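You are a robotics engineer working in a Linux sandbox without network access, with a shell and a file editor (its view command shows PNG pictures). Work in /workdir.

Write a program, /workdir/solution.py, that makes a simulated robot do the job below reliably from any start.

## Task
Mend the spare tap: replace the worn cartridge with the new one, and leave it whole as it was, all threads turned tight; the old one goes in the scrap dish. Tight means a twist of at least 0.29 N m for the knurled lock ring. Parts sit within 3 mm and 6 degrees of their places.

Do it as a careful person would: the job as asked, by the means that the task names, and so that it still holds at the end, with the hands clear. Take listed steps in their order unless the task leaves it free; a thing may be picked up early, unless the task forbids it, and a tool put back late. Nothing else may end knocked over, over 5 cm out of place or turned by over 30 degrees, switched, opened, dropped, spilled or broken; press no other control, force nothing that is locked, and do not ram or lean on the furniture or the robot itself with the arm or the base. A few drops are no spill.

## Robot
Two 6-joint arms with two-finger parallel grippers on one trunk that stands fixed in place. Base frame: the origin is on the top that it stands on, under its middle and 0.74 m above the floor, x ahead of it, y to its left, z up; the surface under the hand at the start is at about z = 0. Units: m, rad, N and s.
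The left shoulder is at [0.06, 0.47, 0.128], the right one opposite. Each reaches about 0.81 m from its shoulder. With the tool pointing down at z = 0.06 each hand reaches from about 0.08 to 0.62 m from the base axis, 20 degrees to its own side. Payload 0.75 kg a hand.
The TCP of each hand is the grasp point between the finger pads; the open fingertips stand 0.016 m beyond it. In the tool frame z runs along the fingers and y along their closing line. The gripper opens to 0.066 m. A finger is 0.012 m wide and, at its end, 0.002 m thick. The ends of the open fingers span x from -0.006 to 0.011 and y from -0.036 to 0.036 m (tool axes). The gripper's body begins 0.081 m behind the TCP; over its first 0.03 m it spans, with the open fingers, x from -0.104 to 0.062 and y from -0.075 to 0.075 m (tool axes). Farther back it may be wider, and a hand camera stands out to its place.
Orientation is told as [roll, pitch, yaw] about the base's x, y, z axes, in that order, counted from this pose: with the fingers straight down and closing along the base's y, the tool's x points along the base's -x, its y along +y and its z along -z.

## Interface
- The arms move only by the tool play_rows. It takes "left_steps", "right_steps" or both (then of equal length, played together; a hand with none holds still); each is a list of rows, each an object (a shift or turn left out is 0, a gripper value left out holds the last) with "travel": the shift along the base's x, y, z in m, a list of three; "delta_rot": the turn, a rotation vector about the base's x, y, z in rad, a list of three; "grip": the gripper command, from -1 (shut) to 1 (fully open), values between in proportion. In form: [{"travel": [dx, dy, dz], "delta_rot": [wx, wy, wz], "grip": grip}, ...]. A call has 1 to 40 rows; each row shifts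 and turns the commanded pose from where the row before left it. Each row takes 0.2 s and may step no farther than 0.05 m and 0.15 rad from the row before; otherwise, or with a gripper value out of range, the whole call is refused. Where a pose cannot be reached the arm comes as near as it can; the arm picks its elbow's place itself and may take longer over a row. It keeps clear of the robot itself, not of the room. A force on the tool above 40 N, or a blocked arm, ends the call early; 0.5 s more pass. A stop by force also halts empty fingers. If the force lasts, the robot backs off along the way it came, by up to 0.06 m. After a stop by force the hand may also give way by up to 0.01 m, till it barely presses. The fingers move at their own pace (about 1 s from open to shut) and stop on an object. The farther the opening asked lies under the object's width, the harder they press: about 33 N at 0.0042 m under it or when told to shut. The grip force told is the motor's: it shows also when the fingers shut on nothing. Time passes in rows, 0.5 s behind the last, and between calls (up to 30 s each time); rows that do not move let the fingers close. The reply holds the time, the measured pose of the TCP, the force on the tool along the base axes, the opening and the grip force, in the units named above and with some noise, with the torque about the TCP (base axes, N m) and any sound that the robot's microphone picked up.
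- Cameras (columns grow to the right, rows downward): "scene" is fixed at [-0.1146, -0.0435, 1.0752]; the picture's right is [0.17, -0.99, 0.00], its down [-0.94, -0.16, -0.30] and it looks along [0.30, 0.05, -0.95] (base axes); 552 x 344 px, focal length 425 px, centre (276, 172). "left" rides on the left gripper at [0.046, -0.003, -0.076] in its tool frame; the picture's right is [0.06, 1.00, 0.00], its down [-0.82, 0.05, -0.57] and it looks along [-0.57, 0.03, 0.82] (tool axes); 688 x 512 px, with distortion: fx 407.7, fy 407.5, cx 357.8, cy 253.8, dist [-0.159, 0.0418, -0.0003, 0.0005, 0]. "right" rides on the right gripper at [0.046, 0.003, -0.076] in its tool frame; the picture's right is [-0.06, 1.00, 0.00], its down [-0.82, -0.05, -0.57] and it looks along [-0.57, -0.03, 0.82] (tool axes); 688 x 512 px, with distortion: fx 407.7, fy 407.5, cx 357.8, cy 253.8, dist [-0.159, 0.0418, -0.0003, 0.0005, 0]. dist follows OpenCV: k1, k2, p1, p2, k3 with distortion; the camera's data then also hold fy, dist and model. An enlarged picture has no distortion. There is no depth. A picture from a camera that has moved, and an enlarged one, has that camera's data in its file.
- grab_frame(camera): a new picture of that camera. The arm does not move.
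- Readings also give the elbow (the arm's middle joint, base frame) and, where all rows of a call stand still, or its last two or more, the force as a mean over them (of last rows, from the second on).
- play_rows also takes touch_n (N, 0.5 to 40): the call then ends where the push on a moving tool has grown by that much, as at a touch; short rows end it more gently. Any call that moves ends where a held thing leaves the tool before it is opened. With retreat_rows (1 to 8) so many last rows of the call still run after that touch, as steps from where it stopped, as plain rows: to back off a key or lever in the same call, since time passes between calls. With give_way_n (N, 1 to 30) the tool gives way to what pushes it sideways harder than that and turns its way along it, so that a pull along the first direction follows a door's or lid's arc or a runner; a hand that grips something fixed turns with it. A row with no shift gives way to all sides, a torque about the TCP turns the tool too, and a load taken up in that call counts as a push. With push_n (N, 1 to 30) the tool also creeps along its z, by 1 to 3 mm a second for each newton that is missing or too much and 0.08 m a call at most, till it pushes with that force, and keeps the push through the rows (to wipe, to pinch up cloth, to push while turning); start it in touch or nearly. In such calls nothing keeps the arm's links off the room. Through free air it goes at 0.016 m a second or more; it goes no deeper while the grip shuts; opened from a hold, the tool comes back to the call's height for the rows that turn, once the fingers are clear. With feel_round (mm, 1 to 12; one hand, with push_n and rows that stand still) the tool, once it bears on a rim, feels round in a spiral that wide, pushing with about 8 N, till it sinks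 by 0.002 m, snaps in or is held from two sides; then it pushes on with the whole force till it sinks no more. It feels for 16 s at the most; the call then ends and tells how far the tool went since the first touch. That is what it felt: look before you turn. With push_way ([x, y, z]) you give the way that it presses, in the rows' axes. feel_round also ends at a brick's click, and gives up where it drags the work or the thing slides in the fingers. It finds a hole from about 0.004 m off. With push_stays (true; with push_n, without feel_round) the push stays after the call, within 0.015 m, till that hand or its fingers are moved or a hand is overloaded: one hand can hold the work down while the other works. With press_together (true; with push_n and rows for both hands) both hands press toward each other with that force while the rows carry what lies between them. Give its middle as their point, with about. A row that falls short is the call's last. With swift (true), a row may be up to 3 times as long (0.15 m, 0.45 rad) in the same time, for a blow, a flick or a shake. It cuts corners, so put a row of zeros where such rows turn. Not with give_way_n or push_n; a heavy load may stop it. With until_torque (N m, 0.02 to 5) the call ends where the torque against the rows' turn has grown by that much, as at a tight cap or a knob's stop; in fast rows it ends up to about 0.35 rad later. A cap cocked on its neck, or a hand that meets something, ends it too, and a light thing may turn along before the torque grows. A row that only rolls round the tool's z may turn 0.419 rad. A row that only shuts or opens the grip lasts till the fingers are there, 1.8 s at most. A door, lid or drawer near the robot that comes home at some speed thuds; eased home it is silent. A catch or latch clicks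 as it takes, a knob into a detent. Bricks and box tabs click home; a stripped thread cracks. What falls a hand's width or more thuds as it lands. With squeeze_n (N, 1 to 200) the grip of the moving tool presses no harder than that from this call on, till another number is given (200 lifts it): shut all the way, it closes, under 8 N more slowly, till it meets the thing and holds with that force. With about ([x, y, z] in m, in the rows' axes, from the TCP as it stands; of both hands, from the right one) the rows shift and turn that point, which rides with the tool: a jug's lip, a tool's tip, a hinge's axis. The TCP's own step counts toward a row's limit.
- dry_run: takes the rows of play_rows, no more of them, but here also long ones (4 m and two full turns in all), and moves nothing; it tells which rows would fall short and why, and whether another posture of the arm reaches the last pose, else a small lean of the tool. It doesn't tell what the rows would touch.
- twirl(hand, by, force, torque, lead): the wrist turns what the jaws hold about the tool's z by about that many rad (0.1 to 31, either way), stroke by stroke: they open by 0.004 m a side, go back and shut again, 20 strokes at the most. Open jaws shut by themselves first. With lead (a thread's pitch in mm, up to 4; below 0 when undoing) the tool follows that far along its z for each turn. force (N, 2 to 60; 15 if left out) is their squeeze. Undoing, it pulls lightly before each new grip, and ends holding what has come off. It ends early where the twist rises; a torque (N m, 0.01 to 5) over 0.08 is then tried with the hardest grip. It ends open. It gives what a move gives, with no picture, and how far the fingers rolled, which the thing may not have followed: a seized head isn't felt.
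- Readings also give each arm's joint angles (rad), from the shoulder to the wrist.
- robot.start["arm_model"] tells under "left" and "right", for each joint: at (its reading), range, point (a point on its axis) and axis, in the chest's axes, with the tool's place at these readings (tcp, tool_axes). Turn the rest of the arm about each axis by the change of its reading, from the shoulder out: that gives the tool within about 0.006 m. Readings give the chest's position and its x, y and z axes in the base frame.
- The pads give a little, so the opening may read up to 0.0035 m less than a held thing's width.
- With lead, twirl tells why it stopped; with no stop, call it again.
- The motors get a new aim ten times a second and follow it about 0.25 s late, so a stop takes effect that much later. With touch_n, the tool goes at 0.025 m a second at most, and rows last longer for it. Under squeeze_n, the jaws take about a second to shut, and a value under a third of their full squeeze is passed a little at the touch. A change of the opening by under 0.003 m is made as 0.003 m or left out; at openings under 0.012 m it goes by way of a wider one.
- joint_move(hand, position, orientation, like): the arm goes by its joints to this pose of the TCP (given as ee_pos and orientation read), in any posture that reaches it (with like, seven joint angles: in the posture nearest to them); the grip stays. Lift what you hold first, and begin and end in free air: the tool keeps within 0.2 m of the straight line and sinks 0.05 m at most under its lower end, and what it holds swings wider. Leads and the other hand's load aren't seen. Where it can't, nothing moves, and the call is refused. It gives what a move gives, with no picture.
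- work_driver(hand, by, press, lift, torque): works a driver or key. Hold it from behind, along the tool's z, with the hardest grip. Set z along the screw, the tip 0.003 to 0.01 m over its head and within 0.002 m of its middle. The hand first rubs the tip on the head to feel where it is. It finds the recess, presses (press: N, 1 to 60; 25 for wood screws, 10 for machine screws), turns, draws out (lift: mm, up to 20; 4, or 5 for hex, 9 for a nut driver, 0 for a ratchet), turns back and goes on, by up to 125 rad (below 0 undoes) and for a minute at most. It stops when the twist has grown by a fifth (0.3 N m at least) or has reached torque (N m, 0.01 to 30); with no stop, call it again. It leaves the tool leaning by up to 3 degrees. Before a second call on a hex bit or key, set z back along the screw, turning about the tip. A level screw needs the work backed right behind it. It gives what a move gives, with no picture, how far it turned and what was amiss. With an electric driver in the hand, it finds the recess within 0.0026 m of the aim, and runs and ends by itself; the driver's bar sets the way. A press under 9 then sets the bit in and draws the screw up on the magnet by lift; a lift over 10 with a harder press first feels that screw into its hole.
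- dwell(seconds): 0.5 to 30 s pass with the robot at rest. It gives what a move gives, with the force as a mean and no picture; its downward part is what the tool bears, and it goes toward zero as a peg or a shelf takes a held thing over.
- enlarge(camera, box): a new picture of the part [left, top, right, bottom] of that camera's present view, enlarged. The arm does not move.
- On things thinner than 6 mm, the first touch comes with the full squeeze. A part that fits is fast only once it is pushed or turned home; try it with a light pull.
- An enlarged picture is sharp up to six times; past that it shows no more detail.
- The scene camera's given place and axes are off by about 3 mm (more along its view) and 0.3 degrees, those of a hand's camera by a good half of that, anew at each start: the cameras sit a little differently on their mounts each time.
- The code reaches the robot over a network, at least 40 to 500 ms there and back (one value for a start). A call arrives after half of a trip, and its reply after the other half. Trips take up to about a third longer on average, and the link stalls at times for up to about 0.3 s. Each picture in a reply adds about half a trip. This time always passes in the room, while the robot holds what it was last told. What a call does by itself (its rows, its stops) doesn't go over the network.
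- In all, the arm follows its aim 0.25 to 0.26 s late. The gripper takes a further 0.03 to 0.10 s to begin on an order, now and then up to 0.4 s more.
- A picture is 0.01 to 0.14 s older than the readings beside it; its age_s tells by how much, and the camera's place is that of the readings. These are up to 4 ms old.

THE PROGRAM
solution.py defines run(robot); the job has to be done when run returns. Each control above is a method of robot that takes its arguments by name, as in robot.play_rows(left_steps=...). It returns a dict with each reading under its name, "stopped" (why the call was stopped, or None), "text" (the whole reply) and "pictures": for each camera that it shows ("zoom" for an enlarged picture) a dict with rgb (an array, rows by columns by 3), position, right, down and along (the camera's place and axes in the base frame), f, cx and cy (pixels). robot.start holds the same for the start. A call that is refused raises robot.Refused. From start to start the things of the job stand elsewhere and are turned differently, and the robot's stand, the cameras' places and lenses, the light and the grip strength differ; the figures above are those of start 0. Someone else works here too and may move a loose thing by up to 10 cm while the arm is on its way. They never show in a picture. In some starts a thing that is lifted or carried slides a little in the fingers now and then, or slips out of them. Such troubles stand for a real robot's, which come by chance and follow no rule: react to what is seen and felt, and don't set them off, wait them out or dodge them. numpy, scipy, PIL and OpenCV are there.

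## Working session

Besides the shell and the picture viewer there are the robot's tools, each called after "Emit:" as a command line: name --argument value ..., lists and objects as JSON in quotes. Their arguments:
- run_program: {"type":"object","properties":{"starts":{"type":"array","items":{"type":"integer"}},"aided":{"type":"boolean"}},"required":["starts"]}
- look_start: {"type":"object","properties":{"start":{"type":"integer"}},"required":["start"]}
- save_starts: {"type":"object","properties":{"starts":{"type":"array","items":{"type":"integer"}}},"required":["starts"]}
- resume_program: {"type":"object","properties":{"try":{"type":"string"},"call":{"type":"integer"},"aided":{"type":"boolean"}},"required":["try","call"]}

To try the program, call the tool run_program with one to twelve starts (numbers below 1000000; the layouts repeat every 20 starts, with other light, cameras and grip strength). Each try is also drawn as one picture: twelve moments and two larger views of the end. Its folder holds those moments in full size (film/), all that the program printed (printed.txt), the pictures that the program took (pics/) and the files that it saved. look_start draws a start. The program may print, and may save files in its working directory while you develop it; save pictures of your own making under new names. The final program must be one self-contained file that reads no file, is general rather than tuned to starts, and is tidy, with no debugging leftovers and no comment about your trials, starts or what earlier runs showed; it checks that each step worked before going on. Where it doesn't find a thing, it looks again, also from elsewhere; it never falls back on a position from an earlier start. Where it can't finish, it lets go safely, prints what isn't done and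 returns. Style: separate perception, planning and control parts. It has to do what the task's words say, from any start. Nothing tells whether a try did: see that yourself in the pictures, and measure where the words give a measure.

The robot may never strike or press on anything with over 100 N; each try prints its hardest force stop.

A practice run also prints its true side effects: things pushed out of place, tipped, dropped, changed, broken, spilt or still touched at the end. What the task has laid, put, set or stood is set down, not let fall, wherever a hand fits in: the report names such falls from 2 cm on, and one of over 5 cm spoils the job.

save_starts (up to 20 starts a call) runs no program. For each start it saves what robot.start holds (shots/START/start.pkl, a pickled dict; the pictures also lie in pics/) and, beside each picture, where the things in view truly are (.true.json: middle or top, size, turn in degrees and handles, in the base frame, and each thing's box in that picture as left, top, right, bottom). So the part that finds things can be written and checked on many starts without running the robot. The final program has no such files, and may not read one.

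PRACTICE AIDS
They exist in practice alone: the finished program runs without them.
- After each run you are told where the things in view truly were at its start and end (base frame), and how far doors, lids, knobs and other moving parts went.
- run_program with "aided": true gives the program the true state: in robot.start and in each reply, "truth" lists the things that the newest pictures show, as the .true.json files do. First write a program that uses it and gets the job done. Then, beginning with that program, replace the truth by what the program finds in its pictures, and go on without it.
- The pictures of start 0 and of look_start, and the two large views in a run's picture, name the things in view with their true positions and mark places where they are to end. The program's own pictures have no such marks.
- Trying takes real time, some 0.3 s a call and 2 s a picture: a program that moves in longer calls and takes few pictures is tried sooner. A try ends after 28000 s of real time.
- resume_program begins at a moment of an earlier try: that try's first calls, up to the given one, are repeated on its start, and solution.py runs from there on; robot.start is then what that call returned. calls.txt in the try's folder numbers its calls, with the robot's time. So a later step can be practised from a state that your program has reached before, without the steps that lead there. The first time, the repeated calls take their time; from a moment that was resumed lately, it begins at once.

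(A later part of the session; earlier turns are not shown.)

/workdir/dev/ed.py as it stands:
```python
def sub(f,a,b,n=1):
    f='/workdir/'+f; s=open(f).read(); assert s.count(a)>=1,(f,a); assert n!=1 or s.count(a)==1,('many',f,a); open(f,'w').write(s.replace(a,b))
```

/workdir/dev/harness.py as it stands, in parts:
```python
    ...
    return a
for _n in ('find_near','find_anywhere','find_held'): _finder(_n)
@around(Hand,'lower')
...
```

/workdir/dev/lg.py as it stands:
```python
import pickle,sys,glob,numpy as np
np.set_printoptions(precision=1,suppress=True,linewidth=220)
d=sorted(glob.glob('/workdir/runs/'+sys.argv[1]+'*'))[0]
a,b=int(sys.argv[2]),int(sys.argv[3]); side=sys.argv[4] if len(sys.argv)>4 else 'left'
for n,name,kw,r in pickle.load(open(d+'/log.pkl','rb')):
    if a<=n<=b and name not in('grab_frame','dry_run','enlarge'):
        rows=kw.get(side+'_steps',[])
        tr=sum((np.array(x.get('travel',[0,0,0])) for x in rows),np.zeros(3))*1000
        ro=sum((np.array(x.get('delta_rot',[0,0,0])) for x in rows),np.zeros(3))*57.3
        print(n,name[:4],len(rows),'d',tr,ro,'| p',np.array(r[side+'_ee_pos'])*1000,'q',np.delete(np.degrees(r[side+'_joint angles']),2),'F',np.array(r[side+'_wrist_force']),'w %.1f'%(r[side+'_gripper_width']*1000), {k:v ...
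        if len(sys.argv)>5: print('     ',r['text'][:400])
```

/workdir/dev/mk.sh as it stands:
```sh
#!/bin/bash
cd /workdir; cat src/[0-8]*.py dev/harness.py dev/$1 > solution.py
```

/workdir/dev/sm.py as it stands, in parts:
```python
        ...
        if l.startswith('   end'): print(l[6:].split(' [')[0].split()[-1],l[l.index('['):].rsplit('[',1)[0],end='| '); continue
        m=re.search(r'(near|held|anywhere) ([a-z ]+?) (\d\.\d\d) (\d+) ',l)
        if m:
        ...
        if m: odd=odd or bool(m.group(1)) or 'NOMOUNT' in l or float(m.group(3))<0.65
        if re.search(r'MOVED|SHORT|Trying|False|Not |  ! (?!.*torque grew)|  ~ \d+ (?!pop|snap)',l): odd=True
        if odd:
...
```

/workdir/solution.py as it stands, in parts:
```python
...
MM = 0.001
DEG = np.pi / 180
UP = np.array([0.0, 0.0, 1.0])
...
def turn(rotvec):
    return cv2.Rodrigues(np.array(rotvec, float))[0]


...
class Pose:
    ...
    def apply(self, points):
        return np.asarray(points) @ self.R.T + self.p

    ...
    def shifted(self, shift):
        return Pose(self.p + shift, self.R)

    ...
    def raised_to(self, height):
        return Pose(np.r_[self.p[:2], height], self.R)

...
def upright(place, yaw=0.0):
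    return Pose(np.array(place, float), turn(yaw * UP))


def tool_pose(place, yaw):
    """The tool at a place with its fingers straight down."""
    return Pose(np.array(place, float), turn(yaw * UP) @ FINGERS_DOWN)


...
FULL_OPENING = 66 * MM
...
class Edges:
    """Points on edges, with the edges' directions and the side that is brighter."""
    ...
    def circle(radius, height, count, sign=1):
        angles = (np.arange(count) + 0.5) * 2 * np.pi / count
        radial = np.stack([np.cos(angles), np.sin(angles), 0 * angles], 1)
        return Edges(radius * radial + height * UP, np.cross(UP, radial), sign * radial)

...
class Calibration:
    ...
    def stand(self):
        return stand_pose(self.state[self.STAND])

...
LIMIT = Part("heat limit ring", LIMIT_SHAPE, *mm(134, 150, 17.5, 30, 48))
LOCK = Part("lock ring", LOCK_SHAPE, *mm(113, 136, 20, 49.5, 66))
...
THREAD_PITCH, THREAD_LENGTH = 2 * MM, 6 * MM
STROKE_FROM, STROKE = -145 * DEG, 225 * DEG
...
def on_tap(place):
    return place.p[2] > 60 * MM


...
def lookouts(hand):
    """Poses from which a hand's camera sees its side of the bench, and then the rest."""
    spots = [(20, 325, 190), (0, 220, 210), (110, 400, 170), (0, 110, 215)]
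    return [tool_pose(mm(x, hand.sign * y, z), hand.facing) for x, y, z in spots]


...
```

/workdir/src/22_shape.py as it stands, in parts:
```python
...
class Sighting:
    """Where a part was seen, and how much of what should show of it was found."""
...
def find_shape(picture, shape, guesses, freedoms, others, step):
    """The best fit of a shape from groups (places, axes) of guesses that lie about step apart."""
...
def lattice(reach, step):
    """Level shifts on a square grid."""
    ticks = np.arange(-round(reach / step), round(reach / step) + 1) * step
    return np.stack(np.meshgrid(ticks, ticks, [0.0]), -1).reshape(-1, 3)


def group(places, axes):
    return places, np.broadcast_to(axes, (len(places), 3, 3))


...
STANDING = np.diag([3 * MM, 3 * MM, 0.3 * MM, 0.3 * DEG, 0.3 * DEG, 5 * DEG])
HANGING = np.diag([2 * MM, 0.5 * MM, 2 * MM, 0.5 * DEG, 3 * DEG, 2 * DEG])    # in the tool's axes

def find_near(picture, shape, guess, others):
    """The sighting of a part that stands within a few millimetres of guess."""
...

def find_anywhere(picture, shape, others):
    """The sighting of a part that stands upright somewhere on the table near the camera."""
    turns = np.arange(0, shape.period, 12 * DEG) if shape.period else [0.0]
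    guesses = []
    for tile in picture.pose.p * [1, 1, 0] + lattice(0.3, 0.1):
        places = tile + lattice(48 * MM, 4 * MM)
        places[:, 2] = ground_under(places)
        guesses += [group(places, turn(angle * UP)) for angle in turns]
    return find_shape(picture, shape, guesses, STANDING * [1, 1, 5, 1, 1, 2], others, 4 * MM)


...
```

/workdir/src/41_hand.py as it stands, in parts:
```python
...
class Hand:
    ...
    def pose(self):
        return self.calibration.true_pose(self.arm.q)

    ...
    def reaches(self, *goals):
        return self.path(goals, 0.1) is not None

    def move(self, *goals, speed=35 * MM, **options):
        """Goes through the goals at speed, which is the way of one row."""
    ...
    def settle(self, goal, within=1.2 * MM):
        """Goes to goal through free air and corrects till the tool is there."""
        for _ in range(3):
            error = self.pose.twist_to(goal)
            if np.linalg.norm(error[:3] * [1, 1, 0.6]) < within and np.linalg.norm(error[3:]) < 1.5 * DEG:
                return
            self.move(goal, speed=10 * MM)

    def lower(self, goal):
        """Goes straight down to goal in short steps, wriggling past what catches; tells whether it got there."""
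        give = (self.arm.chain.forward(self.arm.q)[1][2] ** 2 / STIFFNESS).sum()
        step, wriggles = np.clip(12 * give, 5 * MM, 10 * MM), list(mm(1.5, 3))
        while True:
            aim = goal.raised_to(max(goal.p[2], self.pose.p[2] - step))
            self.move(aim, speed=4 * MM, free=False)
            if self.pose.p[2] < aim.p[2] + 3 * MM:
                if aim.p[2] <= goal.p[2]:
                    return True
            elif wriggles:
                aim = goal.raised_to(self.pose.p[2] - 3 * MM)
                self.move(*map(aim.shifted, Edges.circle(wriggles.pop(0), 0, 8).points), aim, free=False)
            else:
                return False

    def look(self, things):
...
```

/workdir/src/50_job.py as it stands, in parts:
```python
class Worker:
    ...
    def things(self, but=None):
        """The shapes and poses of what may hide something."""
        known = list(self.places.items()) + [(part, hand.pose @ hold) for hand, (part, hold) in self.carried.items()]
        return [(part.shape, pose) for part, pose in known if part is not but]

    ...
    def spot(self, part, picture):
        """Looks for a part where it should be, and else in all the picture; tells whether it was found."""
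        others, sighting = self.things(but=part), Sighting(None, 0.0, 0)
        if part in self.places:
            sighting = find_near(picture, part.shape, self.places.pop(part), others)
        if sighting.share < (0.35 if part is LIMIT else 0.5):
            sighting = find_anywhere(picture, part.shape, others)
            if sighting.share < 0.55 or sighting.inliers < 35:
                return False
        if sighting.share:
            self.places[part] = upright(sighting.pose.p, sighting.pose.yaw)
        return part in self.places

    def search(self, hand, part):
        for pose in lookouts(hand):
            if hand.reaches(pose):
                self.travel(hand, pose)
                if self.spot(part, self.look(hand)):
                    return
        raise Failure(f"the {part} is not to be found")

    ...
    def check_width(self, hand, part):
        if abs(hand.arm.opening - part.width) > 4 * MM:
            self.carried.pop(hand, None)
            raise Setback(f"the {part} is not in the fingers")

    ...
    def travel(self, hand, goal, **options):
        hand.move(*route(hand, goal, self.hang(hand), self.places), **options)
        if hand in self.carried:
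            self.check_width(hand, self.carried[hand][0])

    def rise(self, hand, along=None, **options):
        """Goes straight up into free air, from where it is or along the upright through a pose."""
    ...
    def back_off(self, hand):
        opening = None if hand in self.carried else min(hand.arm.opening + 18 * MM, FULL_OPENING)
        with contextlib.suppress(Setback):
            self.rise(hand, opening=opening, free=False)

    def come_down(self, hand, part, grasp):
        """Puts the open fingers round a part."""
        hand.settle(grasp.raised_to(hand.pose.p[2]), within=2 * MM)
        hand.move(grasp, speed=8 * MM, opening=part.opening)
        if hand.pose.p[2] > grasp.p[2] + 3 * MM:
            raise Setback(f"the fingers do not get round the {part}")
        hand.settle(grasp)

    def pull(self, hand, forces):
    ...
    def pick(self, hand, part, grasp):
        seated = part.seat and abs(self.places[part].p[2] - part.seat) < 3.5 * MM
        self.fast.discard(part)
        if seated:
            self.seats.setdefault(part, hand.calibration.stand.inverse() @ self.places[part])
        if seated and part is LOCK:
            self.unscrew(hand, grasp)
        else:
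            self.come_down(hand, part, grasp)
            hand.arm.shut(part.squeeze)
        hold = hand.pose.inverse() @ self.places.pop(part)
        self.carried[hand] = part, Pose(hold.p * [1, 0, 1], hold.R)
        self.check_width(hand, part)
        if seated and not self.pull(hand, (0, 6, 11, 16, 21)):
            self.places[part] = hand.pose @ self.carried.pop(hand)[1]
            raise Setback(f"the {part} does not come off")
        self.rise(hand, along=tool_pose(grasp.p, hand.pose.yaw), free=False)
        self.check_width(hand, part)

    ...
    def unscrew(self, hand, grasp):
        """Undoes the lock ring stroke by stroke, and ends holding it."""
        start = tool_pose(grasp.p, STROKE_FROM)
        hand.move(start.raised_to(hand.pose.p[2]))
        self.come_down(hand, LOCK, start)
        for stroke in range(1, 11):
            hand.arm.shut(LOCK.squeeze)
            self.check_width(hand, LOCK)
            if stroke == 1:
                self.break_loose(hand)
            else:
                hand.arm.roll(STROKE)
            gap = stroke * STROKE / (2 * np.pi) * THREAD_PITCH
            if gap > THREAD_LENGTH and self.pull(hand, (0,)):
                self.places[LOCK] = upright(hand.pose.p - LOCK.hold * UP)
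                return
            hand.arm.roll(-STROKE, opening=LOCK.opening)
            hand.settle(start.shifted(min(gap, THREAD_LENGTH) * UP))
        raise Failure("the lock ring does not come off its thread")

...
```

```bash
cd /workdir; for s in 4 5; do sed -n '/^== 7/,/^== 9/p' runs/031_start$s/notes.txt | cut -c1-200; done; python dev/lg.py 031_start5 137 160 right | cut -c1-220
```

```text
== 7 put the worn cartridge in the scrap dish (call 110, t 238)
  look 112 r at [  4   2 190] 88 0.94 inn [1.4 0.7 0.3] st [-0.1  0.7 -0. ]
    near worn cartridge 0.68 119 [ 0.2 -0.1 91.4] err [0.2 0.9 0.9] -0.6
    pull True x1 w 9.0 grip 32.8
  look 121 r at [ -58 -274  167] 83 1.00 inn [-1.  -0.2  0.1] st [ 0.   0.7 -0. ]
    held worn cartridge 0.62 63 [ -57.4 -274.3   93.6] err [-0.4  0.7  1.1] -0.3 slide [-0.2  0.  -1.6 -0.  -0.2  0.3]
    near scrap dish 0.95 119 [ -55.2 -274.8    8.2] err [-0.2  0.2 -1.3] -0.0
    lower True calls 123-126 miss [ 0.   0.1  2.3  0.1 -0.1  0.3] F [2. 1. 6.]
  look 128 r at [ -55 -274  113] 114 1.00 inn [ 0.  -0.3 -0.3] st [-0.1  0.8  0. ]
    near worn cartridge 0.87 159 [ -55.3 -275.    12.8] err [-0.3  0.  -0.7] -0.2
== 8 fit the new cartridge (call 128, t 274)
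  look 130 r at [  47 -183  112] 86 1.01 inn [ 0.9  0.3 -0.7] st [-0.1  0.7  0. ]
    near new cartridge 0.88 156 [  44.8 -184.6    8.6] err [-0.2  0.4 -0.9] 0.2
  look 136 r at [  0   0 197] 53 0.82 inn [-0.1  0.3 -0.1] st [-0.2  0.8  0. ]
    held new cartridge 0.70 66 [  0.3   0.3 123.4] err [-0.7  1.3  0.9] 0.4 slide [-0.1 -0.2  0.5  0.1  0.5  0. ]
    lower False calls 138-144 miss [-0.3 -0.2 14.1  0.2 -0.1 -0.1] F [ -4. -11.  -7.]
Trying again: the new cartridge does not go down.
  look 147 r at [  0  -2 207] 61 0.92 inn [-0.1 -0.3  0.1] st [-0.1  0.8  0. ]
    held new cartridge 0.74 70 [ -0.1  -0.4 134.7] err [-0.1  1.6 -0.8] -0.5 slide [-0.4 -0.1 -0.2  0.  -0.3  0. ]
    lower True calls 152-159 miss [ 0.3  0.9  0.9  0.  -0.  -0.1] F [ -4. -14.  -6.]
  look 162 r at [  1   1 193] 93 0.97 inn [ 0.1 -0.1 -0.3] st [-0.1  0.7  0. ]
    near new cartridge 0.74 135 [ 0.2  0.8 91.3] err [0.2 0.8 0.8] 0.6
== 9 take the right hand away (call 162, t 345)
== 7 put the worn cartridge in the scrap dish (call 104, t 229)
  look 106 r at [  2   2 192] 88 0.96 inn [ 2.1  1.1 -0.5] st [-0.1  0.9 -0. ]
    near worn cartridge 0.69 126 [ 0.2  0.6 91.4] err [-0.8  0.6  0.9] 0.2
Trying again: the fingers do not get round the worn cartridge.
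  look 112 r at [  1   0 190] 91 0.98 inn [ 0.  -0.1  0.3] st [-0.2  0.9 -0. ]
    near worn cartridge 0.67 122 [ 0.3  0.6 91.5] err [-0.7  0.6  1. ] 0.1
    pull True x1 w 9.0 grip 27.8
  look 119 r at [ -57 -276  163] 82 1.00 inn [-0.5 -1.1 -1.2] st [-0.1  1.   0. ]
    held worn cartridge 0.68 65 [ -56.7 -276.7   90.4] err [-0.7  0.3  0.9] -0.6 slide [-0.1 -0.2 -0.7  0.1  0.3  0.6]
    near scrap dish 0.94 116 [ -55.3 -277.7    8.4] err [-0.3 -2.7 -1.1] -0.2
    lower True calls 122-125 miss [ 0.1  0.3  2.3  0.3 -0.  -0. ] F [-2. -1.  7.]
  look 127 r at [ -54 -279  112] 112 1.00 inn [ 0.7 -0.5 -0.1] st [-0.2  1.   0. ]
    near worn cartridge 0.88 161 [ -54.1 -278.    12.8] err [-0.1 -0.  -0.7] 0.2
== 8 fit the new cartridge (call 127, t 276)
  look 129 r at [  47 -184  115] 84 0.98 inn [ 0.6 -0.   0.4] st [-0.  1.  0.]
    near new cartridge 0.91 162 [  44.8 -184.4    8.5] err [-0.2  0.6 -1. ] 0.4
  look 135 r at [  0   4 200] 56 0.90 inn [-0.4  0.2  0.3] st [-0.1  1.1  0. ]
    held new cartridge 0.84 81 [  0.6   3.  127.8] err [-0.4 -0.   0.3] 0.1 slide [-0.2 -0.6 -0.6  0.2  0.   0.1]
    lower False calls 141-146 miss [-0.7 -0.5 27.6  0.4 -0.2 -0. ] F [ -4. -12.  -7.]
Trying again: the new cartridge does not go down.
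  look 149 r at [  0   1 214] 63 0.95 inn [ 0.  -0.  -0.1] st [-0.1  1.   0. ]
    held new cartridge 0.89 86 [  0.2   1.2 141.8] err [0.2 1.2 0.3] 0.1 slide [-0.  -0.1 -0.5 -0.   0.1 -0.1]
    lower True calls 155-161 miss [-0.3  0.2  2.9  0.3  0.  -0.1] F [ -5. -10.  -6.]
  look 164 r at [ -1   2 194] 87 0.95 inn [-0.1 -0.1  0.1] st [-0.1  0.7 -0. ]
    near new cartridge 0.79 143 [ 0.2  0.8 91.3] err [0.2 0.8 0.8] -0.2
== 9 take the right hand away (call 164, t 350)
137 play 6 d [ 0.2  0.7 -2.9] [-0.1  0.   0. ] | p [224.1  23.7 201.8] q [ 70.2  39.3  35.5   3.8 106.7 -15.7] F [-1.6 -2.8 -4.9] w 9.0 {}
138 play 6 d [0.2 0.3 4.2] [ 0.4 -0.2  0.1] | p [224.9  24.4 207.8] q [ 70.2  39.3  34.4   3.8 107.1 -16. ] F [ 1.8  4.3 -0.3] w 9.0 {}
139 play 6 d [ 0.   0.2 -4.4] [-0.1  0.  -0.1] | p [224.8  24.3 207.4] q [ 70.2  38.8  35.2   3.7 106.5 -16. ] F [1.2 3.8 0.4] w 9.0 {}
140 play 6 d [ 0.   0.1 -3.7] [-0.3  0.1 -0.1] | p [224.4  24.5 196.7] q [ 70.2  38.9  37.3   3.8 105.3 -16. ] F [2.6 8.3 0.8] w 9.0 {}
141 play 7 d [-0.  -0.2  4.8] [ 0.3 -0.1  0. ] | p [224.7  24.5 202.6] q [ 70.2  38.8  36.2   3.7 105.9 -16. ] F [-2.1 -6.5 -6.6] w 9.0 {}
142 play 8 d [ 0.1  0.6 -9.6] [ 0.   0.  -0.2] | p [224.6  25.2 196.5] q [ 70.2  38.3  38.5   3.7 104.  -16. ] F [ 5.8 16.9 10.8] w 9.0 {}
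143 play 13 d [-0.  -0.1  0.8] [-0. -0.  0.] | p [224.8  25.  198.7] q [ 70.2  38.1  38.2   3.8 104.2 -16. ] F [1.7 6.5 1.8] w 9.0 {}
144 play 8 d [ 0.   0.3 -4.6] [ 0.   0.  -0.1] | p [224.5  24.2 195.7] q [ 70.2  37.3  40.3   3.7 102.8 -16. ] F [-1.9 -2.4 -2.2] w 9.0 {}
145 play 14 d [-0.  -0.2  3.9] [-0.  -0.   0.1] | p [224.   24.7 198.5] q [ 70.2  37.8  38.9   3.8 103.8 -15.8] F [ 1.3  3.5 -0.1] w 9.0 {}
146 play 8 d [ 0.   0.3 -4.2] [ 0.   0.  -0.1] | p [224.1  24.1 194. ] q [ 70.3  37.2  40.7   3.6 102.6 -15.8] F [ -3.7 -12.2  -6.6] w 9.0 {}
147 play 7 d [-0.9 -1.6 17.7] [ 0.3 -0.3  0.1] | p [223.3  23.  212.9] q [ 70.3  37.9  35.9   3.7 106.2 -15.7] F [-1.9 -1.4 -1.5] w 9.0 {}
148 play 7 d [0.7 0.4 0.2] [-0.4  0.2  0.1] | p [224.3  23.3 217.8] q [ 70.2  38.7  33.3   3.8 107.8 -15.6] F [ -4.4 -10.4  -5. ] w 9.0 {}
150 play 7 d [ 0.3  0.9 -9.2] [-0.8  0.3 -0. ] | p [224.6  24.3 200.7] q [ 70.2  39.3  35.7   3.9 106.4 -16.1] F [2.9 8.4 2.1] w 9.0 {}
151 play 6 d [-0.  -0.2  4.5] [ 0.3 -0.1 -0.1] | p [225.1  24.5 206.6] q [ 70.2  39.2  34.7   3.7 107.  -15.8] F [ -4.3 -10.   -7.2] w 9.0 {}
152 play 6 d [-0.1  0.1 -3.8] [-0.  0. -0.] | p [224.6  24.6 200.3] q [ 70.2  39.   36.4   3.7 105.8 -15.8] F [ 0.1 -0.8 -3.7] w 9.0 {}
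153 play 5 d [-0.1 -0.1  0.9] [ 0.1 -0.   0. ] | p [224.3  24.8 197. ] q [ 70.2  38.9  37.1   3.9 105.4 -15.8] F [ 5.9 18.4  6.3] w 9.0 {}
154 play 6 d [0.2 0.1 3.9] [ 0.4 -0.2  0. ] | p [225.   24.5 206.2] q [ 70.2  38.8  35.5   3.6 106.3 -15.8] F [3.6 7.7 2.1] w 9.0 {}
155 play 6 d [-0.4 -0.5 -3. ] [-0.4  0.2  0. ] | p [223.8  23.7 204. ] q [ 70.2  38.8  36.    3.8 106.4 -15.8] F [ 0.2  0.3 -2.4] w 9.0 {}
156 play 8 d [ 0.5  1.5 -9. ] [ 0.3 -0.1 -0.2] | p [224.5  24.7 195.8] q [ 70.2  37.9  39.2   3.8 103.6 -15.9] F [ 6.9 17.2 12.1] w 9.0 {}
157 play 8 d [ 0.1  0.5 -8. ] [ 0.   0.  -0.1] | p [224.5  24.  189.7] q [ 70.1  36.9  42.3   3.9 101.3 -16. ] F [1.8 5.5 3.2] w 9.0 {}
158 play 13 d [-0.  -0.   0.8] [-0. -0.  0.] | p [225.   24.7 187.8] q [ 70.1  37.6  41.2   3.8 102.1 -16.1] F [ -4.4 -13.4  -7.1] w 9.0 {}
159 play 8 d [ 0.1  0.5 -8.8] [ 0.   0.  -0.1] | p [224.5  24.9 178.7] q [ 70.2  36.9  44.3   3.8  99.6 -15.8] F [-1.1 -3.8 -3.2] w 9.0 {}
160 play 8 d [ 0.1  0.5 -9.2] [ 0.   0.  -0.1] | p [224.3  25.  167.6] q [ 70.2  36.5  47.1   3.8  97.2 -15.8] F [ 6.9 17.3  7.7] w 9.0 {}
```

```bash
cd /workdir; python - <<'E'
exec(open('dev/ed.py').read())
sub('src/22_shape.py','''def find_anywhere(''','''def find_threaded(picture, shape, foot, others):
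    """The sighting of a part that hangs round an upright pin, anywhere from foot to 45 mm above it."""
    turns = np.arange(0, shape.period, 8 * DEG) if shape.period else [0.0]
    guesses = [group(foot + rise * UP + lattice(4 * MM, 2 * MM), turn(angle * UP))
               for angle in turns for rise in np.arange(0, 46, 3) * MM]
    return find_shape(picture, shape, guesses, HUNG, others, 2 * MM)


def find_anywhere(''')
sub('src/22_shape.py','HANGING = np.diag','HUNG = np.diag([1.5 * MM, 1.5 * MM, 2 * MM, 2 * DEG, 2 * DEG, 5 * DEG])\nHANGING = np.diag')
sub('src/50_job.py','''        others, sighting = self.things(but=part), Sighting(None, 0.0, 0)
        if part in self.places:
            sighting = find_near(picture, part.shape, self.places.pop(part), others)
        if sighting.share < (0.35 if part is LIMIT else 0.5):
            sighting = find_anywhere(picture, part.shape, others)
            if sighting.share < 0.55 or sighting.inliers < 35:
                return False
        if sighting.share:
            self.places[part] = upright(sighting.pose.p, sighting.pose.yaw)
        return part in self.places
''','''        others, sighting = self.things(but=part), Sighting(None, 0.0, 0)
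        if part in self.places:
            sighting = find_near(picture, part.shape, self.places.pop(part), others)
        if sighting.share < 0.5:
            sightings = [find_anywhere(picture, part.shape, others)]
            if part.seat:
                sightings.append(find_threaded(picture, part.shape, self.stand.apply(part.seat * UP), others))
            sighting = max(sightings + [sighting], key=lambda s: s.share * (s.inliers >= 35))
            if sighting.share < 0.45 or sighting.inliers < 35:
                return False
        self.places[part] = upright(sighting.pose.p, sighting.pose.yaw)
        return True
''')
sub('src/50_job.py','''        for pose in lookouts(hand):
            if hand.reaches(pose):
                self.travel(hand, pose)
''','''        for pose in [tool_pose(hand.pose.raised_to(0.225).p, hand.facing)] + lookouts(hand):
            if hand.reaches(pose):
                self.travel(hand, pose, opening=FULL_OPENING)
''')
sub('src/50_job.py','''        opening = None if hand in self.carried else''','''        if hand in self.carried:
            with contextlib.suppress(Setback):
                self.check_width(hand, self.carried[hand][0])
        opening = None if hand in self.carried else''')
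sub('src/50_job.py','''        if hand.pose.p[2] > grasp.p[2] + 3 * MM:
            raise''','''        if hand.pose.p[2] > grasp.p[2] + 3 * MM:
            hand.move(grasp, speed=4 * MM, free=False)
        if hand.pose.p[2] > grasp.p[2] + 3 * MM:
            raise''')
sub('src/50_job.py','''        seated = part.seat and abs(self.places[part].p[2] - part.seat) < 3.5 * MM
        self.fast.discard(part)
''','''        seated = on_tap(self.places[part])
        self.fast.discard(part)
''')
sub('src/50_job.py','''        if seated and part is LOCK:
''','''        if seated and part is LOCK and self.places[LOCK].p[2] < LOCK.seat + THREAD_LENGTH + 3 * MM:
''')
sub('src/50_job.py','''        start = tool_pose(grasp.p, STROKE_FROM)
''','''        start, gap = tool_pose(grasp.p, STROKE_FROM), max(self.places[LOCK].p[2] - LOCK.seat - 1.5 * MM, 0)
''')
sub('src/50_job.py','''            gap = stroke * STROKE / (2 * np.pi) * THREAD_PITCH
''','''            gap += STROKE / (2 * np.pi) * THREAD_PITCH
''')
sub('src/50_job.py','''hand.settle(start.shifted(min(gap, THREAD_LENGTH) * UP))''','''hand.settle(start.raised_to(LOCK.seat + LOCK.hold + min(gap, THREAD_LENGTH)))''')
sub('src/41_hand.py','''            aim = goal.raised_to(max(goal.p[2], self.pose.p[2] - step))
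            self.move(aim, speed=4 * MM, free=False)
            if self.pose.p[2] < aim.p[2] + 3 * MM:
                if aim.p[2] <= goal.p[2]:
                    return True
            elif wriggles:
                aim = goal.raised_to(self.pose.p[2] - 3 * MM)
                self.move(*map(aim.shifted, Edges.circle(wriggles.pop(0), 0, 8).points), aim, free=False)
            else:
                return False
''','''            height = self.pose.p[2]
            aim = goal.raised_to(max(goal.p[2], height - step))
            self.move(aim, speed=4 * MM, free=False)
            if aim.p[2] <= goal.p[2] > self.pose.p[2] - 3 * MM:
                return True
            if self.pose.p[2] > height - 1.5 * MM:
                if not wriggles:
                    return False
                aim = goal.raised_to(self.pose.p[2] - 3 * MM)
                self.move(*map(aim.shifted, Edges.circle(wriggles.pop(0), 0, 8).points), aim, free=False)
''')
sub('dev/harness.py',"('find_near','find_anywhere','find_held')","('find_near','find_anywhere','find_held','find_threaded')")
sub('dev/sm.py',"(near|held|anywhere)","(near|held|anywhere|threaded)")
sub('dev/sm.py',"""        if re.search(r'MOVED|SHORT|Trying|False|""","""        if re.search(r'MOVED|SHORT|Trying|DROP|lower False|pull False x[2-9]|""")
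E
dev/mk.sh full.py; python -c "import ast;ast.parse(open('solution.py').read())"
```

```text
(no output)
```

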